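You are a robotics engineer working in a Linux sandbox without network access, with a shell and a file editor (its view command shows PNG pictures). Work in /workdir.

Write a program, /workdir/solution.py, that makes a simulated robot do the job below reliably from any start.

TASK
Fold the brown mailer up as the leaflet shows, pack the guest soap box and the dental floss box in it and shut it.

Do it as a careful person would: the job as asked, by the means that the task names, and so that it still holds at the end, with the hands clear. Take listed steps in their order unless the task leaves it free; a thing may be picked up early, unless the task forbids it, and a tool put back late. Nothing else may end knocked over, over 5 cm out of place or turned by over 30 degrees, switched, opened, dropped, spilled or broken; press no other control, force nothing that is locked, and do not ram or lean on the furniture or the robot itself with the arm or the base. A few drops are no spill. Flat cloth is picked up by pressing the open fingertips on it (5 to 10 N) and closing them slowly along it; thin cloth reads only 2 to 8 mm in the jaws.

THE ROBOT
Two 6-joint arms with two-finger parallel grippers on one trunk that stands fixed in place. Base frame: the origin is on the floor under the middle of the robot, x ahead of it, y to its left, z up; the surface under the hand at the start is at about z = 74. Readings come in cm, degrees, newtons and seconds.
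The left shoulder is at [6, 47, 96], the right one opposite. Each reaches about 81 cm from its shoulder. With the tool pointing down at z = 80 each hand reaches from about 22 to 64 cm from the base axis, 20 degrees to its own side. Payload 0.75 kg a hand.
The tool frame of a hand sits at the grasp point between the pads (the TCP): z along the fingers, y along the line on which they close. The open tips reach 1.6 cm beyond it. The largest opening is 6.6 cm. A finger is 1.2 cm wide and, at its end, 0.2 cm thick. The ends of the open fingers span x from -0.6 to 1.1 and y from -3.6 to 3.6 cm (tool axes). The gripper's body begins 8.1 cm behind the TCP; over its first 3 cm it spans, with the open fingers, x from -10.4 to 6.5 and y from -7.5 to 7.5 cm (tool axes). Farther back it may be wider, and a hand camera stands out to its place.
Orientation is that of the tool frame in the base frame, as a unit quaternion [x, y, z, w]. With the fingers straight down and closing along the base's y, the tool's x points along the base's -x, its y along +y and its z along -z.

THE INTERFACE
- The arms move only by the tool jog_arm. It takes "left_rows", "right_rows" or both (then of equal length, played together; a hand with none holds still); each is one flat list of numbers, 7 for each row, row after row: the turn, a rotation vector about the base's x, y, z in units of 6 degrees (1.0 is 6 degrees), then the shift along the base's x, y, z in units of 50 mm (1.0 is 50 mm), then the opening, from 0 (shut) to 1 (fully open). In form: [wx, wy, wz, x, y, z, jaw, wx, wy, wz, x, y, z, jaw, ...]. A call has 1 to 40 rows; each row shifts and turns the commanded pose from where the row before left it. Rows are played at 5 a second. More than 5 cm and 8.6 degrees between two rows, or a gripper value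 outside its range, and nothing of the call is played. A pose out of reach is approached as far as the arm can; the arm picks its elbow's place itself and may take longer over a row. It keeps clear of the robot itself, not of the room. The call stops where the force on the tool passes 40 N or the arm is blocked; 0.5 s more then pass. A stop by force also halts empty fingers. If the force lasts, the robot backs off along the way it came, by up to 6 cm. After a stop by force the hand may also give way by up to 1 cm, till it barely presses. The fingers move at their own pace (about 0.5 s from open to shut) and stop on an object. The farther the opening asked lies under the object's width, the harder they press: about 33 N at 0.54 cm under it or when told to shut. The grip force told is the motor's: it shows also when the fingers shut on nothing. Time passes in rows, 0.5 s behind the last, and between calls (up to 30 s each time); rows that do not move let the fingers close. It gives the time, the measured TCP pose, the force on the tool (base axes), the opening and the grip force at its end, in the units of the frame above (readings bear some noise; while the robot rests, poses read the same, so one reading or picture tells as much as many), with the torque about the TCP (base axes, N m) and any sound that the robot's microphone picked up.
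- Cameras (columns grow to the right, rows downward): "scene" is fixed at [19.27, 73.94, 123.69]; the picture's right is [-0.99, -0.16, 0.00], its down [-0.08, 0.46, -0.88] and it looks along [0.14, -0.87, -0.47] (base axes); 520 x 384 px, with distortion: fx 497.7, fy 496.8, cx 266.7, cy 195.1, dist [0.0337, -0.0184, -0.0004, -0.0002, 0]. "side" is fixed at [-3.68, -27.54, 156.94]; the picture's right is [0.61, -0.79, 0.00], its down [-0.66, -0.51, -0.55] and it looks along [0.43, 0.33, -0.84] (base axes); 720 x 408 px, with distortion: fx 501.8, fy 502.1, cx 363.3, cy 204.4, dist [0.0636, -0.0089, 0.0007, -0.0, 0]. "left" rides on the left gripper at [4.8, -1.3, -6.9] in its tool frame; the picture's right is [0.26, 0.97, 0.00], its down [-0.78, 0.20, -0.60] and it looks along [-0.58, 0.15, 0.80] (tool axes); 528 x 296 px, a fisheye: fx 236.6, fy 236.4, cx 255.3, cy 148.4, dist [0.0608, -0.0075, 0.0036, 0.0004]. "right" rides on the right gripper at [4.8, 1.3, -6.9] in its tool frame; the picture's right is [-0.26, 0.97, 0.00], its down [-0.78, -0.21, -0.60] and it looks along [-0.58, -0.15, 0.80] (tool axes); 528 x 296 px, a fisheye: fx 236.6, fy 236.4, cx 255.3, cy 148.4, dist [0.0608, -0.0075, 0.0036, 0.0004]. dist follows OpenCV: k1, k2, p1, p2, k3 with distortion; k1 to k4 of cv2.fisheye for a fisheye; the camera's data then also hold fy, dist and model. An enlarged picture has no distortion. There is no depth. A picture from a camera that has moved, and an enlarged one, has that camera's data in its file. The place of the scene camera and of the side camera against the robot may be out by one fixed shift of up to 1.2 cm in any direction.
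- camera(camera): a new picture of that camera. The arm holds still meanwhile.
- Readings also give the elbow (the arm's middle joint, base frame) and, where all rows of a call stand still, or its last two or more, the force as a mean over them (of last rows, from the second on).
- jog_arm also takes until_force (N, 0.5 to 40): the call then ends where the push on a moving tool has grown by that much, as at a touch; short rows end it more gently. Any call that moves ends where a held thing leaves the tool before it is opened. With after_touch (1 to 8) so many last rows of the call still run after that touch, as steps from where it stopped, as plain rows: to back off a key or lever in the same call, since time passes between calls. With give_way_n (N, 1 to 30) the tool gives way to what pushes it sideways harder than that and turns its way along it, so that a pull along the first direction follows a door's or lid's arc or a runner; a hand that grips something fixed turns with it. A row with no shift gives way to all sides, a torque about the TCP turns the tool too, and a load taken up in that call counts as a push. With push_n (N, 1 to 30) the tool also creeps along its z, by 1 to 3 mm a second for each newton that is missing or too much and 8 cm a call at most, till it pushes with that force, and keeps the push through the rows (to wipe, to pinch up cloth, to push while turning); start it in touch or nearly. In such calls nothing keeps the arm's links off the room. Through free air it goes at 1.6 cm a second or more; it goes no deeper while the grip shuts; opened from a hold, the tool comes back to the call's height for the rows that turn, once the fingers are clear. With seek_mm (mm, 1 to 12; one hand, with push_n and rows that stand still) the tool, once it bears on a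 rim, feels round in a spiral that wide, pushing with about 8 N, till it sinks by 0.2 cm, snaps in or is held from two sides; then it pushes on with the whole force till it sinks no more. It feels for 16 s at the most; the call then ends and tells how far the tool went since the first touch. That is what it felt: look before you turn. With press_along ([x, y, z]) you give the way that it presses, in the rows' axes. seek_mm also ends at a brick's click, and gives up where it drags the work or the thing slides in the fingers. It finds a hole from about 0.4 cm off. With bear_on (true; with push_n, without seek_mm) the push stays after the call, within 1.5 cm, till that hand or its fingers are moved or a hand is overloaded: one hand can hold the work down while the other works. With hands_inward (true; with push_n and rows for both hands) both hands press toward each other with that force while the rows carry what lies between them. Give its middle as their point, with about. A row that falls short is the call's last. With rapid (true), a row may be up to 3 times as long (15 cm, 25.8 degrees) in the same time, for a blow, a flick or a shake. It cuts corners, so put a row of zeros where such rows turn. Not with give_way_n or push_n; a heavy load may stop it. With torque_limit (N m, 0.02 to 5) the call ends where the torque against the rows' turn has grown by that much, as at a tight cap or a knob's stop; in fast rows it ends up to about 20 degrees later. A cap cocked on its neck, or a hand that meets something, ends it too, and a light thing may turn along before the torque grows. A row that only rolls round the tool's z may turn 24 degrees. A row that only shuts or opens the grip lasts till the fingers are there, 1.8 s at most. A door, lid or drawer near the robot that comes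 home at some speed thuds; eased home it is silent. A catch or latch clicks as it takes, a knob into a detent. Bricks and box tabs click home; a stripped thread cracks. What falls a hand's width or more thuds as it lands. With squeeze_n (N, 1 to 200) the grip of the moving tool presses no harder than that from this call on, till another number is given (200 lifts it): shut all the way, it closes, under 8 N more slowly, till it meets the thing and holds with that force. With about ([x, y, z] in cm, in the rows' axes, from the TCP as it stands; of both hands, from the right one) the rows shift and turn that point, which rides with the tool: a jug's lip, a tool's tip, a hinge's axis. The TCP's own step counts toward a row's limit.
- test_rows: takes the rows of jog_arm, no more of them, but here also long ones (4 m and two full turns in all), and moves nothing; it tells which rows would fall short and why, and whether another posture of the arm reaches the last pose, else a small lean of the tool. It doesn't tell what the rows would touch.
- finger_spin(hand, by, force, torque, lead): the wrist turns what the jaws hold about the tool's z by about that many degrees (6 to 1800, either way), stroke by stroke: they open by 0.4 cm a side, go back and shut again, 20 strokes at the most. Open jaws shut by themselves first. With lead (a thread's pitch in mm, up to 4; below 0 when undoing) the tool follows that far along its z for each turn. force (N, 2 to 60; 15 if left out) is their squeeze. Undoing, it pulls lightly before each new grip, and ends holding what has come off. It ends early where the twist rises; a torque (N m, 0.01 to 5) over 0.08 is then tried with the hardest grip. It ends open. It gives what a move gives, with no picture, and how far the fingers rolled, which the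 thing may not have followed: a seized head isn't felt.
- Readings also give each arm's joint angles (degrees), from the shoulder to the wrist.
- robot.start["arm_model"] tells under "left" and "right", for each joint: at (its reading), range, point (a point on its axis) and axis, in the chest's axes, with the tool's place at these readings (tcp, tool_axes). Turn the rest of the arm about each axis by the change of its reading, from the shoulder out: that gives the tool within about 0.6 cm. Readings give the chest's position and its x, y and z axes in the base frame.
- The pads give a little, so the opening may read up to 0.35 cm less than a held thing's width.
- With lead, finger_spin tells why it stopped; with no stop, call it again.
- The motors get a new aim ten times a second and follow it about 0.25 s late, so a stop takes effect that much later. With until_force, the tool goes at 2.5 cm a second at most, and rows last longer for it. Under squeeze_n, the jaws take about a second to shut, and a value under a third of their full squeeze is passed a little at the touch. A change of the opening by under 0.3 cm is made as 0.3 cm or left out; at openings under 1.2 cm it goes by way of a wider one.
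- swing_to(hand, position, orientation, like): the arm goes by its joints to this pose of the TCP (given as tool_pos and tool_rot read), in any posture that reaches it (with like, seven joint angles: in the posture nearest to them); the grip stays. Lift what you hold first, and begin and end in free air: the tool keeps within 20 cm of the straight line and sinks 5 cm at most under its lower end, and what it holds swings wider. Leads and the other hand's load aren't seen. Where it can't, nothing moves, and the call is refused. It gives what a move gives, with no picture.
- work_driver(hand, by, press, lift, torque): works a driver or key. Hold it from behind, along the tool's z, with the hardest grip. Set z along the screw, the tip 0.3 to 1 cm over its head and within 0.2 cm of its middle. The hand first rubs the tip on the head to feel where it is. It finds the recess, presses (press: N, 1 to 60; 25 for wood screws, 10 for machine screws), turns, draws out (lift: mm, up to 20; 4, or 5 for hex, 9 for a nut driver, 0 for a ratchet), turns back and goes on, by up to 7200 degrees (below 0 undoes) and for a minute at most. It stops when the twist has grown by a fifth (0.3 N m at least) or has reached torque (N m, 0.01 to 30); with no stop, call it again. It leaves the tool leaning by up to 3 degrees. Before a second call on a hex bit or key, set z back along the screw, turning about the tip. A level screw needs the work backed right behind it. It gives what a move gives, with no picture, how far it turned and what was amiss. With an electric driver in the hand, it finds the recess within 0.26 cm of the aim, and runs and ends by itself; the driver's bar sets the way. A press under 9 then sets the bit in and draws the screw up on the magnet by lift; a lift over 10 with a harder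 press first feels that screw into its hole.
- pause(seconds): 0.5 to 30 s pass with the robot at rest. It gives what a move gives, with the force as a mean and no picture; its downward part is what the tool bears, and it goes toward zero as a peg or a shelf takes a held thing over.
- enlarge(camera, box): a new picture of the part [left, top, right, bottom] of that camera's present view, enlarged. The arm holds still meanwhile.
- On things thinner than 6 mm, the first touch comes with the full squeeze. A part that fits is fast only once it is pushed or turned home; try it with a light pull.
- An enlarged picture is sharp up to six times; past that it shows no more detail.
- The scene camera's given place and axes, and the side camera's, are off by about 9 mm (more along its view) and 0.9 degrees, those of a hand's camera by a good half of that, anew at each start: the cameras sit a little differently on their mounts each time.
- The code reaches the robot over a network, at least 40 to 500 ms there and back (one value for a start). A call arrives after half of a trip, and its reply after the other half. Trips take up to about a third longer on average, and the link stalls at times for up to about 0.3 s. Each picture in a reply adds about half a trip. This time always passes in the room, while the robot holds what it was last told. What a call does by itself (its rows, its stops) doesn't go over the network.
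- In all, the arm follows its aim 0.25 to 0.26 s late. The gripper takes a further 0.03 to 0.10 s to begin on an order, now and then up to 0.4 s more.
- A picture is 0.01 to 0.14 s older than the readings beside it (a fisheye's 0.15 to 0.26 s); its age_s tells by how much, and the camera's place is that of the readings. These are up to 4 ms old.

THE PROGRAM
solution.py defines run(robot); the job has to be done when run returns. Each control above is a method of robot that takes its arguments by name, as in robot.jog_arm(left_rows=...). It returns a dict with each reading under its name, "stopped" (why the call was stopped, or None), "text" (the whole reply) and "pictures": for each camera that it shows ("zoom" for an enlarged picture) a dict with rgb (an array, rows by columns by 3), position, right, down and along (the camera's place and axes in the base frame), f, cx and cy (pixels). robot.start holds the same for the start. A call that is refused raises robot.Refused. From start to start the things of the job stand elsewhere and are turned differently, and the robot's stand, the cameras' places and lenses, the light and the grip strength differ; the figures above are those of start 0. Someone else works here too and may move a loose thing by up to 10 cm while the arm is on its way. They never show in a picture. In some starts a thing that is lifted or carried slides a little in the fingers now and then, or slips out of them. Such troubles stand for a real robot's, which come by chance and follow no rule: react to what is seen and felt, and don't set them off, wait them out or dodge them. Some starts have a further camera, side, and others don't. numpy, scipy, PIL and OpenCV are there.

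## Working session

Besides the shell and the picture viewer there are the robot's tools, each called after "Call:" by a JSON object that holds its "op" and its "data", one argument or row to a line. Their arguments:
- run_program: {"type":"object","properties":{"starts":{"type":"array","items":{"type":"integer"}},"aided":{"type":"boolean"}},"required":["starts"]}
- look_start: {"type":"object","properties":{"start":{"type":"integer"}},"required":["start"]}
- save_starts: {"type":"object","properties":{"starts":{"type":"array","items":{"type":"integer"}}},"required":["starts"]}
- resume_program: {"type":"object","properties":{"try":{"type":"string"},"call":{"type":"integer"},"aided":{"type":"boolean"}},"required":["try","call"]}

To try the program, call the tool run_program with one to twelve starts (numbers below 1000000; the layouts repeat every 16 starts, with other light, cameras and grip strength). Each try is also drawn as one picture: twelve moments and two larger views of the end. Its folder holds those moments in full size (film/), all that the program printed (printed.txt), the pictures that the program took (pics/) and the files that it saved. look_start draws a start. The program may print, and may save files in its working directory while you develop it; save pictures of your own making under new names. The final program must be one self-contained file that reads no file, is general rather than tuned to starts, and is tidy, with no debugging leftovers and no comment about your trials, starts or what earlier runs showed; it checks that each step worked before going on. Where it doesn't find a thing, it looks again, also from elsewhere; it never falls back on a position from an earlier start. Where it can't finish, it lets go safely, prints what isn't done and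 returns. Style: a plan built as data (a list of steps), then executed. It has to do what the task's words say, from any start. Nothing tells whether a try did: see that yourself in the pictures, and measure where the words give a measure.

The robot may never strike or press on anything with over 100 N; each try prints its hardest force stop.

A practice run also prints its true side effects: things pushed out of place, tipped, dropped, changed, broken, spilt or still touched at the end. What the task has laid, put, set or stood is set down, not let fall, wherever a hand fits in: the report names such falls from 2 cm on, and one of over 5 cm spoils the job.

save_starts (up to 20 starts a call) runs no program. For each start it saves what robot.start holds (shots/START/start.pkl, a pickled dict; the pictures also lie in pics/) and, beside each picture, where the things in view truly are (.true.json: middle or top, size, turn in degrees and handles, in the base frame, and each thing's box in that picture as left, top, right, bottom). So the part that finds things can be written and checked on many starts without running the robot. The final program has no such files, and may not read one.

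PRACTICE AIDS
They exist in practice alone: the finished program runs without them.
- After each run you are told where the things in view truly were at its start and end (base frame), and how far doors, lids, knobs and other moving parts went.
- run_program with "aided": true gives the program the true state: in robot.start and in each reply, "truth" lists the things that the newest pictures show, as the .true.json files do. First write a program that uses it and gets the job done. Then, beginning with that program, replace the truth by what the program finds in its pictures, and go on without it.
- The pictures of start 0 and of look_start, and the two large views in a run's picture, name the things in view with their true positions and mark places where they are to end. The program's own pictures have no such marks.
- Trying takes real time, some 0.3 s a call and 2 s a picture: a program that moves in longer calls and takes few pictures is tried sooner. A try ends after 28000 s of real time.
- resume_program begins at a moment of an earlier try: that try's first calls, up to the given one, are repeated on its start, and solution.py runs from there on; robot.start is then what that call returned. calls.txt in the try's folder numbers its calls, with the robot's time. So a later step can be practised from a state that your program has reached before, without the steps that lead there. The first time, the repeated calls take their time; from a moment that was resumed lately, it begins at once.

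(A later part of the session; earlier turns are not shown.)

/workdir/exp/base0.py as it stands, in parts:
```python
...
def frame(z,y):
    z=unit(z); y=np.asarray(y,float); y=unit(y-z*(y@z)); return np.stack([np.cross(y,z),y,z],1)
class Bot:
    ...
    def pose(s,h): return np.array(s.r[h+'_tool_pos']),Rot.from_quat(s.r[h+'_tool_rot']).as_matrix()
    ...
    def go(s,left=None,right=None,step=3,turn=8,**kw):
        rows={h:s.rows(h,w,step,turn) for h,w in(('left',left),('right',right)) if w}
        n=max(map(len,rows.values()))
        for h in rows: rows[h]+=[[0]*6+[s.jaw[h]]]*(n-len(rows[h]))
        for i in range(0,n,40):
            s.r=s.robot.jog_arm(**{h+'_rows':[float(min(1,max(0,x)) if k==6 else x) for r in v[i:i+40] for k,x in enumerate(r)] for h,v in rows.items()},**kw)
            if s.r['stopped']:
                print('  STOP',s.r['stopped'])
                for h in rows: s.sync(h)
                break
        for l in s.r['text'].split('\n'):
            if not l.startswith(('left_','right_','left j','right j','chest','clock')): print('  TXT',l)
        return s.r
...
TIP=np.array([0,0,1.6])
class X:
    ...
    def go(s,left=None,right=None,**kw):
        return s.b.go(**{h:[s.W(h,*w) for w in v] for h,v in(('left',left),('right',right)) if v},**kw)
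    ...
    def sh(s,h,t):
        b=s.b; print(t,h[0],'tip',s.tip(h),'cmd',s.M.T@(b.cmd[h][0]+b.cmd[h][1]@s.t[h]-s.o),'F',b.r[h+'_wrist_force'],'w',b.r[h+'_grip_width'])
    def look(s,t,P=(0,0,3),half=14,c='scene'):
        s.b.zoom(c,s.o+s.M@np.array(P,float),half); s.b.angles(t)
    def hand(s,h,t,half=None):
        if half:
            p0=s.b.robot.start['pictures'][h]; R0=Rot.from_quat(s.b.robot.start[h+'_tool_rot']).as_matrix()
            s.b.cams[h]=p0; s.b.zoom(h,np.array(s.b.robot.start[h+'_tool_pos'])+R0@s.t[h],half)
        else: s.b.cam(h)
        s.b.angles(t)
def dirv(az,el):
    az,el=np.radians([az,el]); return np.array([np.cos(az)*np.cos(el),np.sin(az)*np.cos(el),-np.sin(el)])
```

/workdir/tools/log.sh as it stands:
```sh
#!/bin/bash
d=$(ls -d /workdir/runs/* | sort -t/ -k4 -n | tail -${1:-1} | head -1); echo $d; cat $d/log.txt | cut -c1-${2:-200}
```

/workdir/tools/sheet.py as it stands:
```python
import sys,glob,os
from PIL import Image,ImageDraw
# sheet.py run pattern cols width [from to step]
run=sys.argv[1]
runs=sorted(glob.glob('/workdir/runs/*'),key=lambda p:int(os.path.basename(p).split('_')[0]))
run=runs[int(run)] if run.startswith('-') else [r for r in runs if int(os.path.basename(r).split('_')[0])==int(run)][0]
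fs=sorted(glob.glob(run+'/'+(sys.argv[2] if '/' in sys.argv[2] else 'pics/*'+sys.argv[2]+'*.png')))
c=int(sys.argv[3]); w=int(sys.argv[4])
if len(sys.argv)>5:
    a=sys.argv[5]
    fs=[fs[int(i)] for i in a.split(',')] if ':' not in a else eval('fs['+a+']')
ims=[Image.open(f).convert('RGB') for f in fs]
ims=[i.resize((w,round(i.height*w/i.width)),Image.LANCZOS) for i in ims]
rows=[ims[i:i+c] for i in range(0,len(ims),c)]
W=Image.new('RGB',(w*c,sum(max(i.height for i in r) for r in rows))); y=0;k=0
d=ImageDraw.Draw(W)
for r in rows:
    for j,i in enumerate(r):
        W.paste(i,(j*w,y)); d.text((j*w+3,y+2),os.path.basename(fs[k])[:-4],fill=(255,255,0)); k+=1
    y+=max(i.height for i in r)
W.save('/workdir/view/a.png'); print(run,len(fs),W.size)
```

```bash
cd /workdir; tools/log.sh; python3 tools/sheet.py -1 '' 5 312 4:
```

```text
/workdir/runs/007_start1
dn l tip [-2.66 23.1   0.33] cmd [-2.5 23.  -0.6] F [-3.3, 4.2, 15.2] w 6.56
dn M [33.2, 1.6, 74.1] -115.0 0 {}
in l tip [-2.44 22.68  0.36] cmd [-2.5 19.3 -0.5] F [-6.6, 19.4, 21.0] w 6.59
in M [33.2, 1.6, 74.1] -115.0 0 {}
up l tip [-2.73 21.7   0.36] cmd [-2.5 19.3  1. ] F [5.4, 6.2, -3.8] w 6.59
up M [33.1, 1.6, 74.1] -114.0 0 {}
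up l tip [-2.87 21.64  1.05] cmd [-2.5 19.3  2. ] F [5.3, 5.3, -5.9] w 6.59
up M [33.1, 1.6, 74.1] -114.0 0 {'low': 2.1, 'lwt': 1.5, 'liw': 1.2}
rel M [33.1, 1.6, 74.1] -114.0 0 {'lwt': 1.2, 'liw': 1.3}
dn l tip [-2.6  23.11  0.62] cmd [-2.5 23.  -0.6] F [-6.0, 5.5, 22.2] w 6.48
dn M [33.1, 1.6, 74.1] -114.0 0 {'lwt': 1.2, 'liw': 1.3}
  STOP stopped in row 7 (left hand): the force on the tool passed its limit at 46 N (the readings are from after the stop); the commanded pose is now the measured one
  TXT stops so far: 1, the hardest at 46 N
  TXT stopped in row 7 (left hand): the force on the tool passed its limit at 46 N (the readings are from after the stop); the commanded pose is now the measured one
in l tip [-2.49 22.93  0.67] cmd [-2.49 22.93  0.67] F [-0.1, 4.5, 9.5] w 6.56
in M [33.1, 1.7, 74.1] -114.0 0 {'lwt': 1.2, 'liw': 1.3}
  TXT stops so far: 1, the hardest at 46 N
up l tip [-2.78 19.93  0.76] cmd [-2.5 19.3  1. ] F [-3.1, 3.6, 0.6] w 6.59
up M [32.9, 1.3, 74.1] -112.0 0 {'low': 6.0, 'lwt': 3.3, 'liw': 2.8}
  TXT stops so far: 1, the hardest at 46 N
up l tip [-3.07 19.73  1.  ] cmd [-2.5 19.3  2. ] F [0.9, -0.3, -5.8] w 6.59
up M [32.8, 1.2, 74.2] -112.0 0 {'low': 6.8, 'lwt': 3.3, 'liw': 2.9}
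  TXT stops so far: 1, the hardest at 46 N
rel M [32.8, 1.2, 74.1] -112.0 0 {'low': 0.8, 'lwt': 1.3, 'liw': 1.3}
  TXT stops so far: 1, the hardest at 46 N
  TXT stops so far: 1, the hardest at 46 N
dn l tip [-2.68 23.09  0.83] cmd [-2.5 23.  -0.6] F [-16.0, 10.1, 28.5] w 6.35
dn M [32.8, 1.2, 74.1] -112.0 0 {'low': 0.8, 'lwt': 1.3, 'liw': 1.3}
  STOP stopped in row 5 (left hand): the force on the tool passed its limit at 46 N (the readings are from after the stop); the commanded pose is now the measured one
  TXT stops so far: 2, the hardest at 46 N
  TXT stopped in row 5 (left hand): the force on the tool passed its limit at 46 N (the readings are from after the stop); the commanded pose is now the measured one
in l tip [-2.68 23.    0.93] cmd [-2.68 23.    0.93] F [-1.5, 0.8, 5.7] w 6.51
in M [32.8, 1.2, 74.1] -112.0 0 {'low': 0.8, 'lwt': 1.3, 'liw': 1.3}
  TXT stops so far: 2, the hardest at 46 N
up l tip [-2.18 20.18  0.95] cmd [-2.5 19.3  1. ] F [4.2, 0.4, 1.1] w 6.59
up M [32.8, 1.1, 74.1] -112.0 0 {'low': 3.4, 'lwt': 1.5, 'liw': 1.4}
  TXT stops so far: 2, the hardest at 46 N
up l tip [-2.44 19.64  1.12] cmd [-2.5 19.3  2. ] F [7.2, -2.1, -7.8] w 6.59
up M [32.7, 1.1, 74.2] -111.0 0 {'low': 4.9, 'lwt': 2.3, 'liw': 1.9}
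  TXT stops so far: 2, the hardest at 46 N
rel M [32.7, 1.1, 74.1] -111.0 0 {'low': 0.8, 'lwt': 1.3, 'liw': 1.3}
/workdir/runs/007_start1 15 (1560, 936)
```

View /workdir/view/a.png

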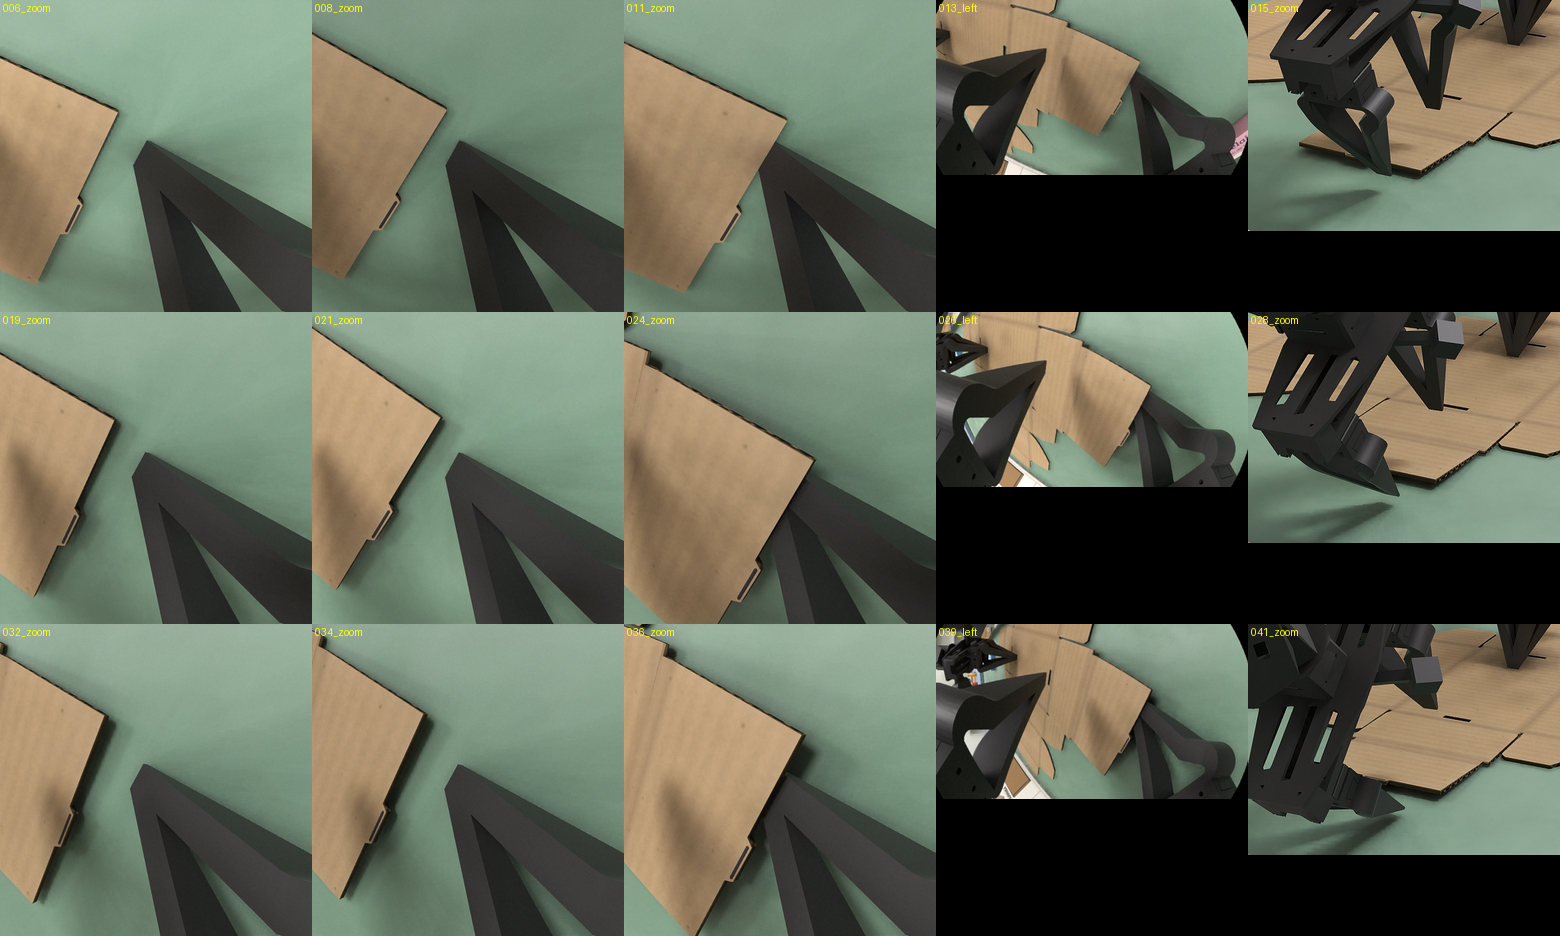

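```bash
cd /workdir; sed -i "s/'chest','clock')/'chest','clock','stop')/" exp/base0.py; cat > exp/e4.py <<'E'
def run(robot):
    x=X(robot); RR=frame([0,0.9,-1],[0,1,0])
    x.go(right=[([0,-6,4],RR,0)]); x.go(right=[([0,-6,-0.9],RR,0)],step=1)
    R=frame(dirv(-90,50),[0,1,0]); x.t['left']=np.array([0.25,3.3,1.6])
    x.go(left=[([-2,22.5,4],R,1)])
    x.go(left=[([-2,22.5,0.0],R)],step=1); x.sh('left','dn')
    x.go(left=[([-2,21.5,0.4],R),([-2,20,0.6],R)],step=0.4); x.sh('left','in'); x.hand('left','in',2.5)
    x.go(left=[([-2,20,2.0],R)],step=0.3); x.sh('left','up'); x.hand('left','up',2.5)
    x.go(left=[([-2,23.5,2.0],R),([-2,23.5,0],R),([-2,23,0.6],R),([-2,19,0.8],R),([-1,16,1.5],R)],step=0.6); x.sh('left','in'); x.hand('left','in2')
    x.t['left']=TIP
    R=frame(dirv(-90,45),[0,1,0])
    x.go(left=[([0,15,2.5],R,0)],step=0.6); x.look('a',(0,10,4),10)
    for a in(45,70,90,120,150):
        t=np.radians(a); R=frame(dirv(-90,30),[0,1,0])
        x.go(left=[([0,15,4.5],R,0),([0,8.8+min(4.5/np.tan(t),5) if a<=90 else 8.8,4.5],R)]+([([0,8.8+4.8*np.cos(t),4.8*np.sin(t)+0.3],R)] if a>90 else []),step=1); x.sh('left','push'); x.look('push',(0,8,4),10)
        x.go(left=[([0,8.8,4.5],R)]*(a>90)+[([0,22,4.5],R)],step=1.5); x.look('rel',(0,8,4),10)
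    for i in range(3):
        robot.pause(seconds=15); x.look('wait',(0,8,4),10)
E
cat exp/base0.py exp/e4.py > solution.py
```

```text
(no output)
```

Call:
{"op": "run_program", "data": {
  "starts": [1],
  "aided": true
}}

```text
start 1: the program ran to its end; ended at 96 s after 38 calls; force stops 0; side effects: order box is still touched; picture: runs/008_start1/film.png
truly, at the start (base frame, cm): brown mailer middle [32.8, 1.0, 74.1], turned -114.0 degrees; guest soap box middle [45.9, 35.8, 74.9], turned 141.0 degrees; brown mailer inside top [33.2, 0.8, 74.3], turned -114.0 degrees; dental floss box middle [29.4, -27.3, 74.8], turned 27.0 degrees; brown mailer left front ear middle [30.0, 14.0, 74.1], turned to -0.0 degrees (shut 90.0, open 0.0); brown mailer left outer wall middle [37.7, 11.7, 74.1], turned to -0.0 degrees (shut 90.0, open 0.0); brown mailer right wall top middle [26.6, -12.7, 74.1], turned to -0.0 degrees (shut 90.0, open 0.0); brown mailer left wall top middle [39.0, 14.6, 74.1], turned to -0.0 degrees (shut 90.0, open 0.0); brown mailer right inner wall middle [25.3, -15.5, 74.1], turned to -0.0 degrees (shut 90.0, open 0.0); brown mailer right outer wall middle [27.9, -9.7, 74.1], turned to -0.0 degrees (shut 90.0, open 0.0); brown mailer left inner wall middle [40.3, 17.5, 74.1], turned to -0.0 degrees (shut 90.0, open 0.0); brown mailer right front ear middle [21.1, -5.5, 74.1], turned to -0.0 degrees (shut 90.0, open 0.0); brown mailer right back ear middle [35.5, -12.1, 74.1], turned to 0.0 degrees (shut 90.0, open 0.0); brown mailer front wall middle [25.5, 4.3, 74.1], turned to 0.0 degrees (shut 90.0, open 0.0); brown mailer left back ear middle [44.4, 7.5, 74.1], turned to 0.0 degrees (shut 90.0, open 0.0);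 brown mailer right lid wing middle [43.3, -14.6, 74.1], turned to 0.0 degrees (shut 90.0, open 0.0)
truly, at the end (base frame, cm): brown mailer middle [32.7, 0.0, 74.1], turned -113.0 degrees; guest soap box middle [45.9, 35.8, 74.9], turned 141.0 degrees; brown mailer inside top [33.0, -0.2, 74.3], turned -113.0 degrees; dental floss box middle [29.4, -27.3, 74.8], turned 27.0 degrees; brown mailer right outer wall middle [28.1, -10.8, 74.2], turned to 0.0 degrees (shut 90.0, open 0.0); brown mailer left inner wall middle [39.7, 16.7, 74.2], turned to 0.1 degrees (shut 90.0, open 0.0); brown mailer right back ear middle [35.8, -13.0, 74.2], turned to 0.0 degrees (shut 90.0, open 0.0); brown mailer right wall top middle [26.9, -13.8, 74.2], turned to -0.0 degrees (shut 90.0, open 0.0); brown mailer back wall middle [40.1, -3.1, 74.1], turned to 0.0 degrees (shut 90.0, open 0.0); brown mailer left wall top middle [38.5, 13.8, 74.2], turned to -0.1 degrees (shut 90.0, open 0.0); brown mailer right front ear middle [21.2, -6.9, 74.2], turned to 0.0 degrees (shut 90.0, open 0.0); brown mailer front wall middle [25.3, 3.1, 74.2], turned to 0.0 degrees (shut 90.0, open 0.0); brown mailer right inner wall middle [25.7, -16.7, 74.2], turned to -0.0 degrees (shut 90.0, open 0.0); brown mailer left outer wall middle [37.2, 10.8, 74.2], turned to 0.0 degrees (shut 90.0, open 0.0); brown mailer left front ear middle [29.5, 13.0, 74.2], turned to 0.0 degrees (shut 90.0, open 0.0); brown mailer right lid wing middle [43.6, -15.2, 74.2], turned to 0.0 degrees (shut 90.0, open 0.0)
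truly, parts that move: brown mailer left front ear turns from 90 (shut) to 0 (open) degrees: -0 at the start, -0 to -0 on the way, 0 at the end; brown mailer left outer wall turns from 90 (shut) to 0 (open) degrees: -0 at the start, -0 to -0 on the way, 0 at the end; brown mailer right wall top turns from 90 (shut) to 0 (open) degrees: -0 at the start, -0 to -0 on the way, -0 at the end; brown mailer left wall top turns from 90 (shut) to 0 (open) degrees: -0 at the start, -0.1 to 1.6 on the way, -0.1 at the end; brown mailer right inner wall turns from 90 (shut) to 0 (open) degrees: -0 at the start, -0 to -0 on the way, -0 at the end; brown mailer right outer wall turns from 90 (shut) to 0 (open) degrees: -0 at the start, -0 to -0 on the way, 0 at the end; brown mailer left inner wall turns from 90 (shut) to 0 (open) degrees: -0 at the start, -0 to 2.3 on the way, 0.1 at the end; brown mailer right front ear turns from 90 (shut) to 0 (open) degrees: -0 at the start, -0 to -0 on the way, 0 at the end
```

```bash
cd /workdir; tools/log.sh; python3 tools/sheet.py -1 '' 4 390 4:20
```

```text
/workdir/runs/008_start1
dn l tip [-2.73 22.6   0.75] cmd [-2.  22.5  0. ] F [-12.2, 7.0, 18.5] w 6.48
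in l tip [-2.18 21.83  0.81] cmd [-2.  20.   0.6] F [-1.7, 7.7, 7.0] w 6.59
in M [33.1, 1.6, 74.1] -114.0 0 {}
up l tip [-2.78 19.99  1.26] cmd [-2. 20.  2.] F [4.2, -1.6, -5.9] w 6.59
up M [33.1, 1.6, 74.1] -114.0 0 {}
in l tip [-0.69 20.12  1.3 ] cmd [-1.  16.   1.5] F [-1.8, 13.8, 4.0] w 6.59
in2 M [32.7, 0.0, 74.1] -113.0 0 {'lwt': 1.2, 'liw': 1.8}
a M [32.7, 0.0, 74.1] -113.0 0 {'lwt': 0.8, 'liw': 1.0}
push l tip [-0.29 13.56  4.78] cmd [-0.  13.3  4.5] F [-1.6, 1.1, 3.7] w 0.0
push M [32.7, 0.0, 74.1] -113.0 0 {'lwt': 0.8, 'liw': 1.0}
rel M [32.7, 0.0, 74.1] -113.0 0 {'lwt': 0.8, 'liw': 1.0}
push l tip [-0.47 10.6   4.19] cmd [-0.   10.44  4.5 ] F [3.5, -1.3, -2.0] w 0.0
push M [32.7, 0.0, 74.1] -113.0 0 {'lwt': 0.8, 'liw': 1.0}
rel M [32.7, 0.0, 74.1] -113.0 0 {'lwt': 0.8, 'liw': 1.0}
push l tip [-0.63  9.01  4.14] cmd [0.  8.8 4.5] F [0.2, 0.1, -2.1] w 0.0
push M [32.7, 0.0, 74.1] -113.0 0 {'lwt': 0.8, 'liw': 1.0}
rel M [32.7, 0.0, 74.1] -113.0 0 {'lwt': 0.8, 'liw': 0.9}
push l tip [-0.69  6.69  4.19] cmd [-0.    6.4   4.46] F [-3.0, 4.1, 1.1] w 0.0
push M [32.7, 0.0, 74.1] -113.0 0 {'lwt': 0.8, 'liw': 0.9}
rel M [32.7, 0.0, 74.1] -113.0 0 {'lwt': 0.8, 'liw': 0.9}
push l tip [-0.5   5.12  2.92] cmd [0.   4.64 2.7 ] F [-5.5, 4.8, 6.4] w 0.0
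push M [32.7, 0.0, 74.1] -113.0 0 {}
rel M [32.7, 0.0, 74.1] -113.0 0 {}
wait M [32.7, 0.0, 74.1] -113.0 0 {}
wait M [32.7, 0.0, 74.1] -113.0 0 {}
wait M [32.7, 0.0, 74.1] -113.0 0 {}
/workdir/runs/008_start1 16 (1560, 1257)
```

View /workdir/view/a.png

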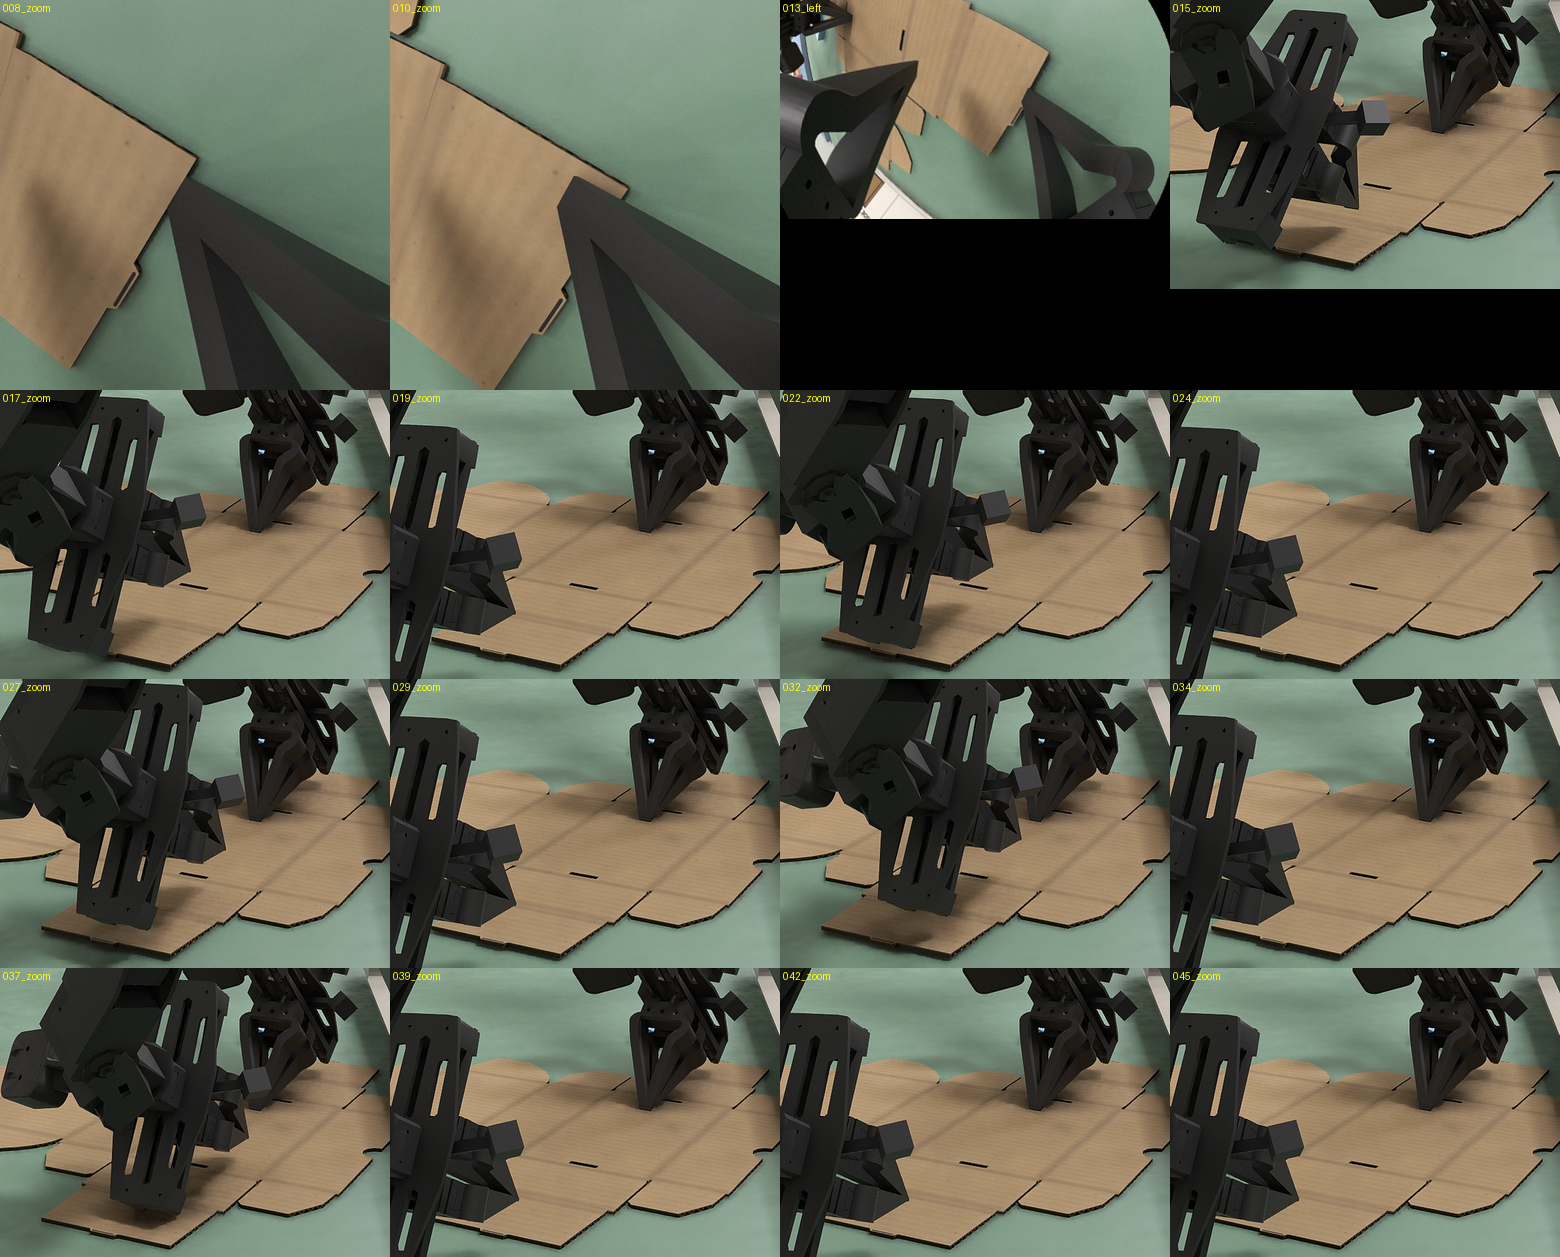

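```bash
cd /workdir; cat > exp/e4.py <<'E'
def run(robot):
    x=X(robot)
    R=frame(dirv(-90,55),[0,1,0]); x.t['left']=np.array([0.25,3.3,1.6])
    x.go(left=[([-2,18,2.2],R),([-1,15,2.5],frame(dirv(-90,40),[0,1,0]))],step=0.8); x.sh('left','in'); x.hand('left','in2')
    x.t['left']=TIP
    R=frame(dirv(-90,30),[0,1,0])
    x.go(left=[([0,15,5],R,1)],step=1); x.look('a',(0,10,4),10)
    x.go(left=[([0,15,3.5],R,0)],step=1); x.look('a',(0,10,4),10)
    x.go(left=[([0,15,5],R,1),([0,24,6],R,1)],step=2); x.look('rel',(0,10,4),10)
E
cat exp/base0.py exp/e4.py > solution.py
```

```text
(no output)
```

Call:
{"op": "resume_program", "data": {
  "try": "007_start1",
  "call": 21,
  "aided": true
}}

```text
start 1: the program ran to its end; ended at 31 s after 9 calls; force stops 1, the hardest at 46 N; side effects: none; picture: runs/009_start1/film.png
truly, at the start (base frame, cm): brown mailer middle [32.8, 1.0, 74.1], turned -114.0 degrees; guest soap box middle [45.9, 35.8, 74.9], turned 141.0 degrees; brown mailer inside top [33.2, 0.8, 74.3], turned -114.0 degrees; dental floss box middle [29.4, -27.3, 74.8], turned 27.0 degrees; brown mailer left front ear middle [30.0, 14.0, 74.1], turned to -0.0 degrees (shut 90.0, open 0.0); brown mailer left outer wall middle [37.7, 11.7, 74.1], turned to -0.0 degrees (shut 90.0, open 0.0); brown mailer right wall top middle [26.6, -12.7, 74.1], turned to -0.0 degrees (shut 90.0, open 0.0); brown mailer left wall top middle [39.0, 14.6, 74.1], turned to -0.0 degrees (shut 90.0, open 0.0); brown mailer right inner wall middle [25.3, -15.5, 74.1], turned to -0.0 degrees (shut 90.0, open 0.0); brown mailer right outer wall middle [27.9, -9.7, 74.1], turned to -0.0 degrees (shut 90.0, open 0.0); brown mailer left inner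 wall middle [40.3, 17.5, 74.1], turned to -0.0 degrees (shut 90.0, open 0.0); brown mailer right front ear middle [21.1, -5.5, 74.1], turned to -0.0 degrees (shut 90.0, open 0.0); brown mailer right back ear middle [35.5, -12.1, 74.1], turned to 0.0 degrees (shut 90.0, open 0.0); brown mailer front wall middle [25.5, 4.3, 74.1], turned to 0.0 degrees (shut 90.0, open 0.0); brown mailer left back ear middle [44.4, 7.5, 74.1], turned to 0.0 degrees (shut 90.0, open 0.0); brown mailer right lid wing middle [43.3, -14.6, 74.1], turned to 0.0 degrees (shut 90.0, open 0.0)
truly, at the end (base frame, cm): brown mailer middle [32.5, -0.9, 74.2], turned -112.0 degrees; guest soap box middle [45.9, 35.8, 74.9], turned 141.0 degrees; brown mailer inside top [32.9, -1.1, 74.3], turned -112.0 degrees; dental floss box middle [29.4, -27.3, 74.8], turned 27.0 degrees; brown mailer back wall middle [40.0, -4.0, 74.1], turned to 0.0 degrees (shut 90.0, open 0.0); brown mailer right outer wall middle [28.1, -11.8, 74.2], turned to 0.2 degrees (shut 90.0, open 0.0); brown mailer front wall middle [25.1, 2.1, 74.2], turned to 0.0 degrees (shut 90.0, open 0.0); brown mailer left inner wall middle [39.3, 15.7, 75.8], turned to 1.4 degrees (shut 90.0, open 0.0); brown mailer right back ear middle [35.8, -13.8, 74.2], turned to 0.3 degrees (shut 90.0, open 0.0); brown mailer right front ear middle [21.1, -7.9, 74.2], turned to 0.2 degrees (shut 90.0, open 0.0); brown mailer right wall top middle [26.9, -14.8, 74.2], turned to 0.0 degrees (shut 90.0, open 0.0); brown mailer left wall top middle [38.1, 12.9, 75.2], turned to 1.3 degrees (shut 90.0, open 0.0); brown mailer left outer wall middle [36.9, 9.9, 74.6], turned to 9.6 degrees (shut 90.0, open 0.0); brown mailer right inner wall middle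 [25.7, -17.7, 74.2], turned to 0.0 degrees (shut 90.0, open 0.0); brown mailer left back ear middle [43.9, 6.0, 74.2], turned to 0.0 degrees (shut 90.0, open 0.0); brown mailer lid middle [47.3, -6.9, 74.2], turned to 0.0 degrees (shut 90.0, open 0.0)
truly, parts that move: brown mailer left front ear turns from 90 (shut) to 0 (open) degrees: -0 at the start, -0 to -0 on the way, 0 at the end; brown mailer left outer wall turns from 90 (shut) to 0 (open) degrees: -0 at the start, -0 to 21.2 on the way, 9.6 at the end; brown mailer right wall top turns from 90 (shut) to 0 (open) degrees: -0 at the start, -0 to -0 on the way, 0 at the end; brown mailer left wall top turns from 90 (shut) to 0 (open) degrees: -0 at the start, -0 to 9.5 on the way, 1.3 at the end; brown mailer right inner wall turns from 90 (shut) to 0 (open) degrees: -0 at the start, -0 to -0 on the way, 0 at the end; brown mailer right outer wall turns from 90 (shut) to 0 (open) degrees: -0 at the start, -0 to 0.3 on the way, 0.2 at the end; brown mailer left inner wall turns from 90 (shut) to 0 (open) degrees: -0 at the start, -0 to 8.6 on the way, 1.4 at the end; brown mailer right front ear turns from 90 (shut) to 0 (open) degrees: -0 at the start, -0 to 0.2 on the way, 0.2 at the end
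```

```bash
cd /workdir; tools/log.sh; python3 tools/sheet.py -1 '' 4 390
```

```text
/workdir/runs/009_start1
in l tip [-0.64 14.87  3.32] cmd [-1.  15.   2.5] F [-6.2, 3.7, 2.0] w 6.59
in2 M [32.6, -0.5, 74.2] -113.0 0 {'liw': 8.6, 'lwt': 9.5, 'low': 16.4}
a M [32.6, -0.5, 74.2] -113.0 0 {'liw': 5.5, 'lwt': 5.9, 'low': 11.6}
a M [32.6, -0.9, 74.2] -113.0 0 {'liw': 6.0, 'lwt': 6.3, 'low': 21.1}
rel M [32.5, -0.9, 74.2] -112.0 0 {'liw': 1.4, 'lwt': 1.3, 'low': 9.6}
/workdir/runs/009_start1 5 (1560, 578)
```

View /workdir/view/a.png

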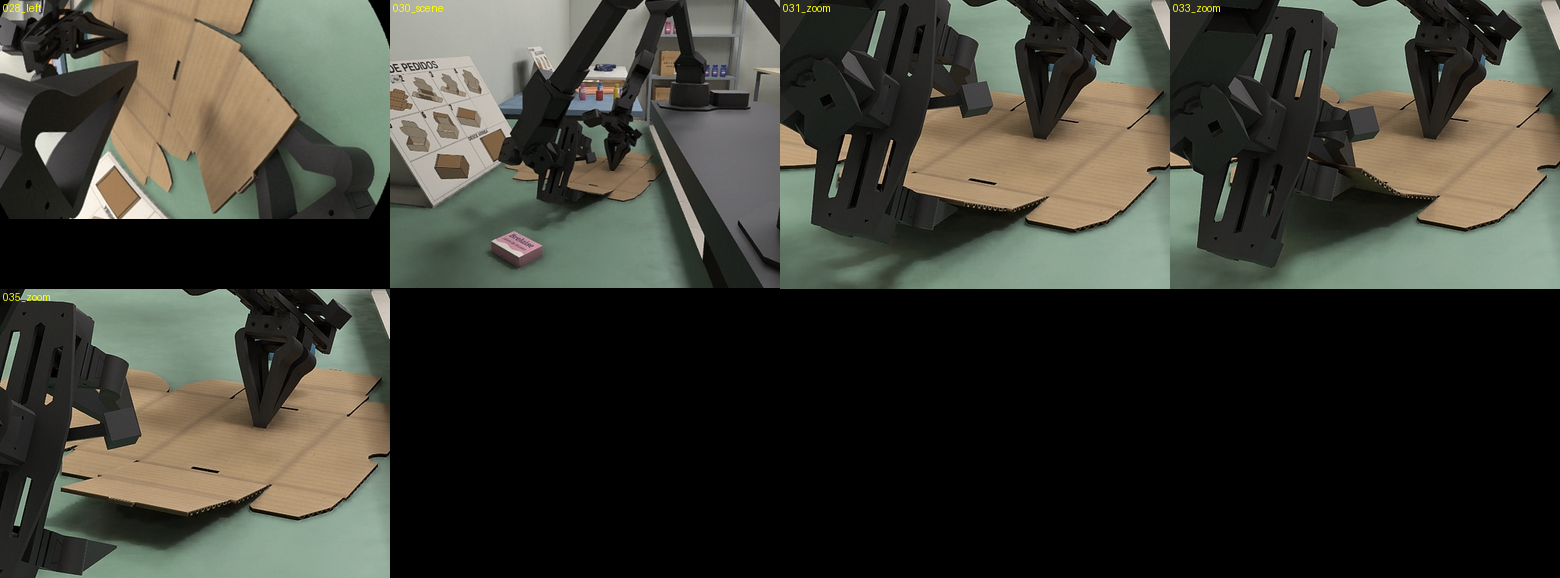

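```bash
cd /workdir; tail -3 runs/009_start1/calls.txt; cat > exp/e4.py <<'E'
def run(robot):
    x=X(robot)
    R=frame(dirv(-90,40),[1,0,0])
    x.go(left=[([0,24,9],None if 0 else x.M.T@x.b.cmd['left'][1],0),([0,24,9],R,0),([0,24,1.0],R,0),([0,17,1.1],R,0)],step=2,turn=8.5)
    for a in(45,90,120,150):
        t=np.radians(a)
        x.go(left=[([0,8.8+min(3.5/np.tan(t),5) if a<=90 else 8.8,3.5],R)]+([([0,8.8+4*np.cos(t),4*np.sin(t)+0.3],R)] if a>90 else []),step=1); x.sh('left','push'); x.look('push',(0,8,4),10,'side')
        x.go(left=[([0,8.8,4],R)]*(a>90)+[([0,19,1.5],R)],step=2); x.look('rel',(0,8,4),10,'side')
    robot.pause(seconds=10); x.look('wait',(0,8,4),10,'side')
E
cat exp/base0.py exp/e4.py > solution.py
```

```text
28 29.3 s enlarge
29 31.1 s jog_arm
30 31.2 s enlarge
```

Call:
{"op": "resume_program", "data": {
  "try": "009_start1",
  "call": 29,
  "aided": true
}}

```text
start 1: the program ran to its end; ended at 66 s after 20 calls; force stops 0; side effects: order box left side is still touched; picture: runs/010_start1/film.png
truly, at the start (base frame, cm): brown mailer middle [32.8, 1.0, 74.1], turned -114.0 degrees; guest soap box middle [45.9, 35.8, 74.9], turned 141.0 degrees; brown mailer inside top [33.2, 0.8, 74.3], turned -114.0 degrees; dental floss box middle [29.4, -27.3, 74.8], turned 27.0 degrees; brown mailer left front ear middle [30.0, 14.0, 74.1], turned to -0.0 degrees (shut 90.0, open 0.0); brown mailer left outer wall middle [37.7, 11.7, 74.1], turned to -0.0 degrees (shut 90.0, open 0.0); brown mailer right wall top middle [26.6, -12.7, 74.1], turned to -0.0 degrees (shut 90.0, open 0.0); brown mailer left wall top middle [39.0, 14.6, 74.1], turned to -0.0 degrees (shut 90.0, open 0.0); brown mailer right inner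 wall middle [25.3, -15.5, 74.1], turned to -0.0 degrees (shut 90.0, open 0.0); brown mailer right outer wall middle [27.9, -9.7, 74.1], turned to -0.0 degrees (shut 90.0, open 0.0); brown mailer left inner wall middle [40.3, 17.5, 74.1], turned to -0.0 degrees (shut 90.0, open 0.0); brown mailer right front ear middle [21.1, -5.5, 74.1], turned to -0.0 degrees (shut 90.0, open 0.0); brown mailer right back ear middle [35.5, -12.1, 74.1], turned to 0.0 degrees (shut 90.0, open 0.0); brown mailer front wall middle [25.5, 4.3, 74.1], turned to 0.0 degrees (shut 90.0, open 0.0); brown mailer left back ear middle [44.4, 7.5, 74.1], turned to 0.0 degrees (shut 90.0, open 0.0); brown mailer right lid wing middle [43.3, -14.6, 74.1], turned to 0.0 degrees (shut 90.0, open 0.0)
truly, at the end (base frame, cm): brown mailer middle [28.1, -12.0, 74.2], turned -113.0 degrees; guest soap box middle [45.9, 35.8, 74.9], turned 141.0 degrees; brown mailer inside top [28.5, -12.1, 74.3], turned -113.0 degrees; dental floss box middle [30.4, -30.3, 74.8], turned 61.0 degrees; brown mailer left outer wall middle [32.7, -1.2, 74.4], turned to 4.8 degrees (shut 90.0, open 0.0); brown mailer left wall top middle [34.0, 1.8, 74.7], turned to 0.4 degrees (shut 90.0, open 0.0); brown mailer left back ear middle [39.6, -5.1, 74.2], turned to 0.0 degrees (shut 90.0, open 0.0); brown mailer left front ear middle [25.0, 1.0, 74.2], turned to 0.0 degrees (shut 90.0, open 0.0); brown mailer left inner wall middle [35.2, 4.7, 75.0], turned to 0.6 degrees (shut 90.0, open 0.0); brown mailer back wall middle [35.6, -15.1, 74.2], turned to 0.0 degrees (shut 90.0, open 0.0); brown mailer front wall middle [20.8, -8.9, 74.2], turned to 0.0 degrees (shut 90.0, open 0.0); brown mailer left lid wing middle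 [46.7, -9.1, 74.2], turned to 0.0 degrees (shut 90.0, open 0.0); brown mailer lid middle [42.8, -18.2, 74.2], turned to -0.0 degrees (shut 90.0, open 0.0); brown mailer right outer wall middle [23.6, -22.8, 74.2], turned to -0.0 degrees (shut 90.0, open 0.0); brown mailer right back ear middle [31.3, -24.9, 74.2], turned to 0.3 degrees (shut 90.0, open 0.0); brown mailer right front ear middle [16.7, -18.8, 74.2], turned to 0.2 degrees (shut 90.0, open 0.0)
truly, parts that move: brown mailer left front ear turns from 90 (shut) to 0 (open) degrees: -0 at the start, -0 to -0 on the way, 0 at the end; brown mailer left outer wall turns from 90 (shut) to 0 (open) degrees: -0 at the start, -0 to 21.2 on the way, 4.8 at the end; brown mailer right wall top turns from 90 (shut) to 0 (open) degrees: -0 at the start, -0 to -0 on the way, -0 at the end; brown mailer left wall top turns from 90 (shut) to 0 (open) degrees: -0 at the start, -0 to 9.5 on the way, 0.4 at the end; brown mailer right inner wall turns from 90 (shut) to 0 (open) degrees: -0 at the start, -0 to -0 on the way, 0 at the end; brown mailer right outer wall turns from 90 (shut) to 0 (open) degrees: -0 at the start, -0 to 0.3 on the way, -0 at the end; brown mailer left inner wall turns from 90 (shut) to 0 (open) degrees: -0 at the start, -0 to 8.9 on the way, 0.6 at the end; brown mailer right front ear turns from 90 (shut) to 0 (open) degrees: -0 at the start, -0 to 0.2 on the way, 0.2 at the end
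```

```bash
cd /workdir; tools/log.sh; python3 tools/sheet.py -1 'zoom' 3 520
```

```text
/workdir/runs/010_start1
push l tip [-0.17 12.9   3.16] cmd [-0.  12.3  3.5] F [3.1, -0.6, -6.3] w 0.0
push M [30.0, -8.4, 74.2] -108.0 0 {'liw': 1.6, 'lwt': 1.9, 'low': 14.3}
rel M [30.0, -8.4, 74.2] -108.0 0 {'liw': 1.3, 'lwt': 1.3, 'low': 9.5}
push l tip [-0.15  9.95  2.96] cmd [0.  8.8 3.5] F [0.4, 1.9, -4.5] w 0.0
push M [28.7, -11.5, 74.1] -109.0 0 {'liw': 1.3, 'lwt': 1.4, 'low': 10.6}
rel M [28.7, -11.5, 74.1] -109.0 0 {'liw': 1.3, 'lwt': 1.3, 'low': 9.2}
push l tip [0.52 9.25 3.33] cmd [0.   6.8  3.76] F [1.0, 7.2, -2.6] w 0.0
push M [28.1, -11.8, 74.2] -113.0 0 {'liw': 8.9, 'lwt': 9.2, 'low': 4.9}
rel M [28.2, -12.0, 74.2] -113.0 0 {'low': 6.1}
push l tip [0.1  5.97 3.02] cmd [0.   5.34 2.3 ] F [-5.4, 4.4, 3.9] w 0.0
push M [28.1, -12.0, 74.2] -113.0 0 {'liw': 1.0, 'lwt': 1.0, 'low': 5.0}
rel M [28.1, -12.0, 74.2] -113.0 0 {'liw': 0.6, 'low': 4.8}
wait M [28.1, -12.0, 74.2] -113.0 0 {'liw': 0.6, 'low': 4.8}
/workdir/runs/010_start1 9 (1560, 891)
```

View /workdir/view/a.png

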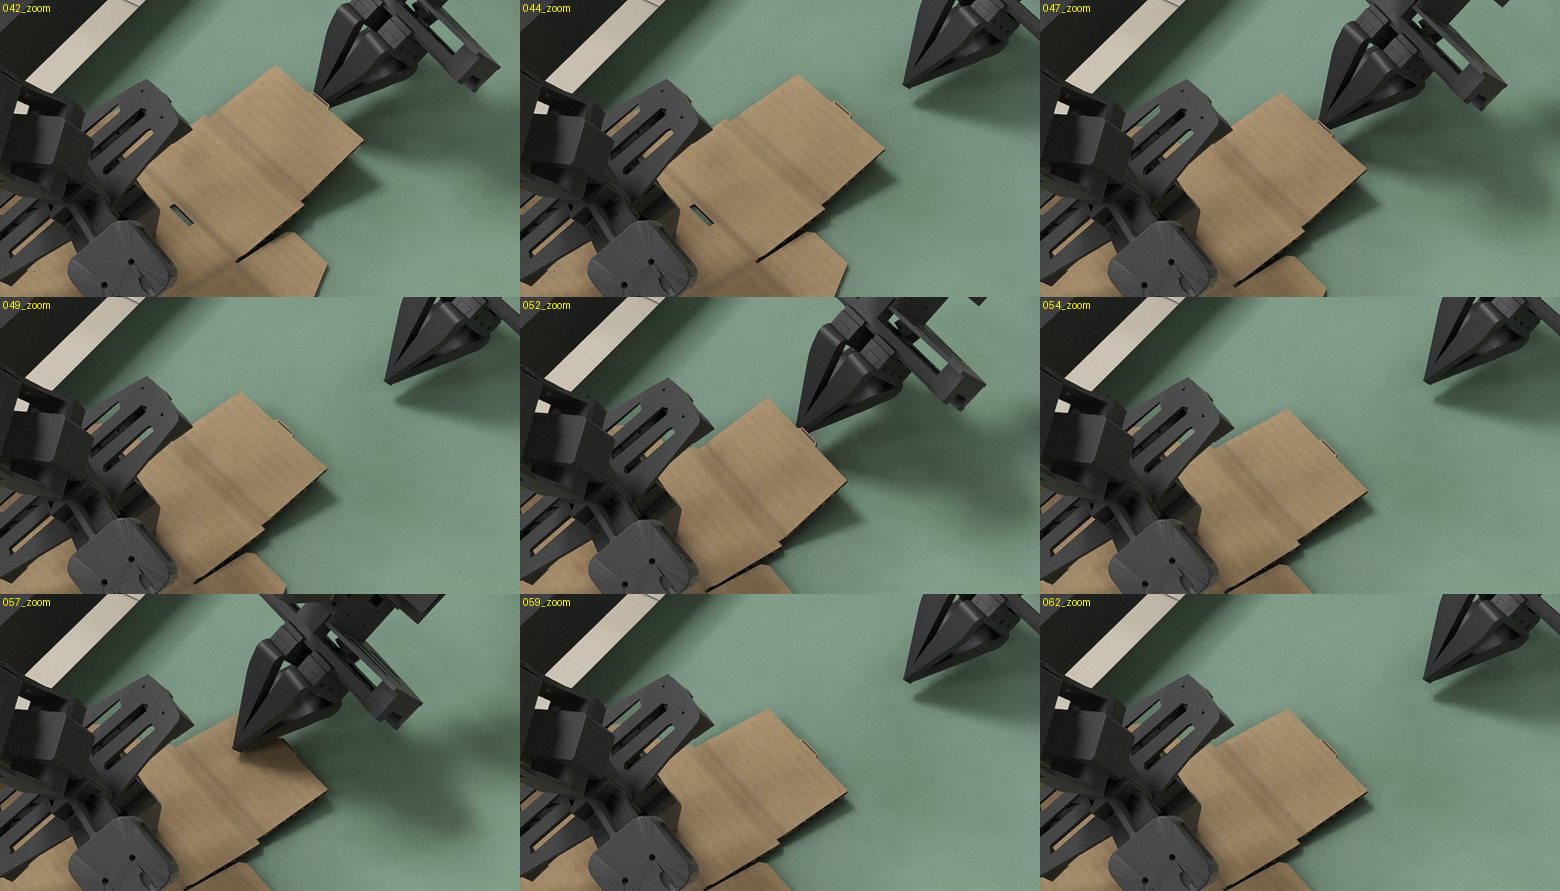

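```bash
cd /workdir; cat > exp/e4.py <<'E'
def run(robot):
    x=X(robot)
    p,Rr=x.b.pose('right'); x.b.go(right=[(p+[0,0,-1.2],)]); x.sh('right','hold')
    R=frame(dirv(-90,50),[0,1,0])
    x.go(left=[([2.5,24,6],R,0),([2.5,24,0.7],R,0),([2.5,20,1.2],R,0),([2.5,18.5,3],R,0),([1,17,5],R,0)],step=1.5,turn=8.5); x.look('in',(0,8,4),10,'side')
    R=frame(dirv(-90,30),[0,1,0])
    for a in(60,90,120,150):
        t=np.radians(a)
        x.go(left=[([0,15,4],R),([0,8.8+min(4/np.tan(t),5) if a<=90 else 8.8,4],R)]+([([0,8.8+4.5*np.cos(t),4.5*np.sin(t)+0.3],R)] if a>90 else []),step=1.5); x.sh('left','push'); x.look('push',(0,8,4),10,'side')
        x.go(left=[([0,8.8,4],R)]*(a>90)+[([0,19,3],R)],step=2); x.look('rel',(0,8,4),10,'side')
    robot.pause(seconds=10); x.look('wait',(0,8,4),10,'side')
E
cat exp/base0.py exp/e4.py > solution.py
```

```text
(no output)
```

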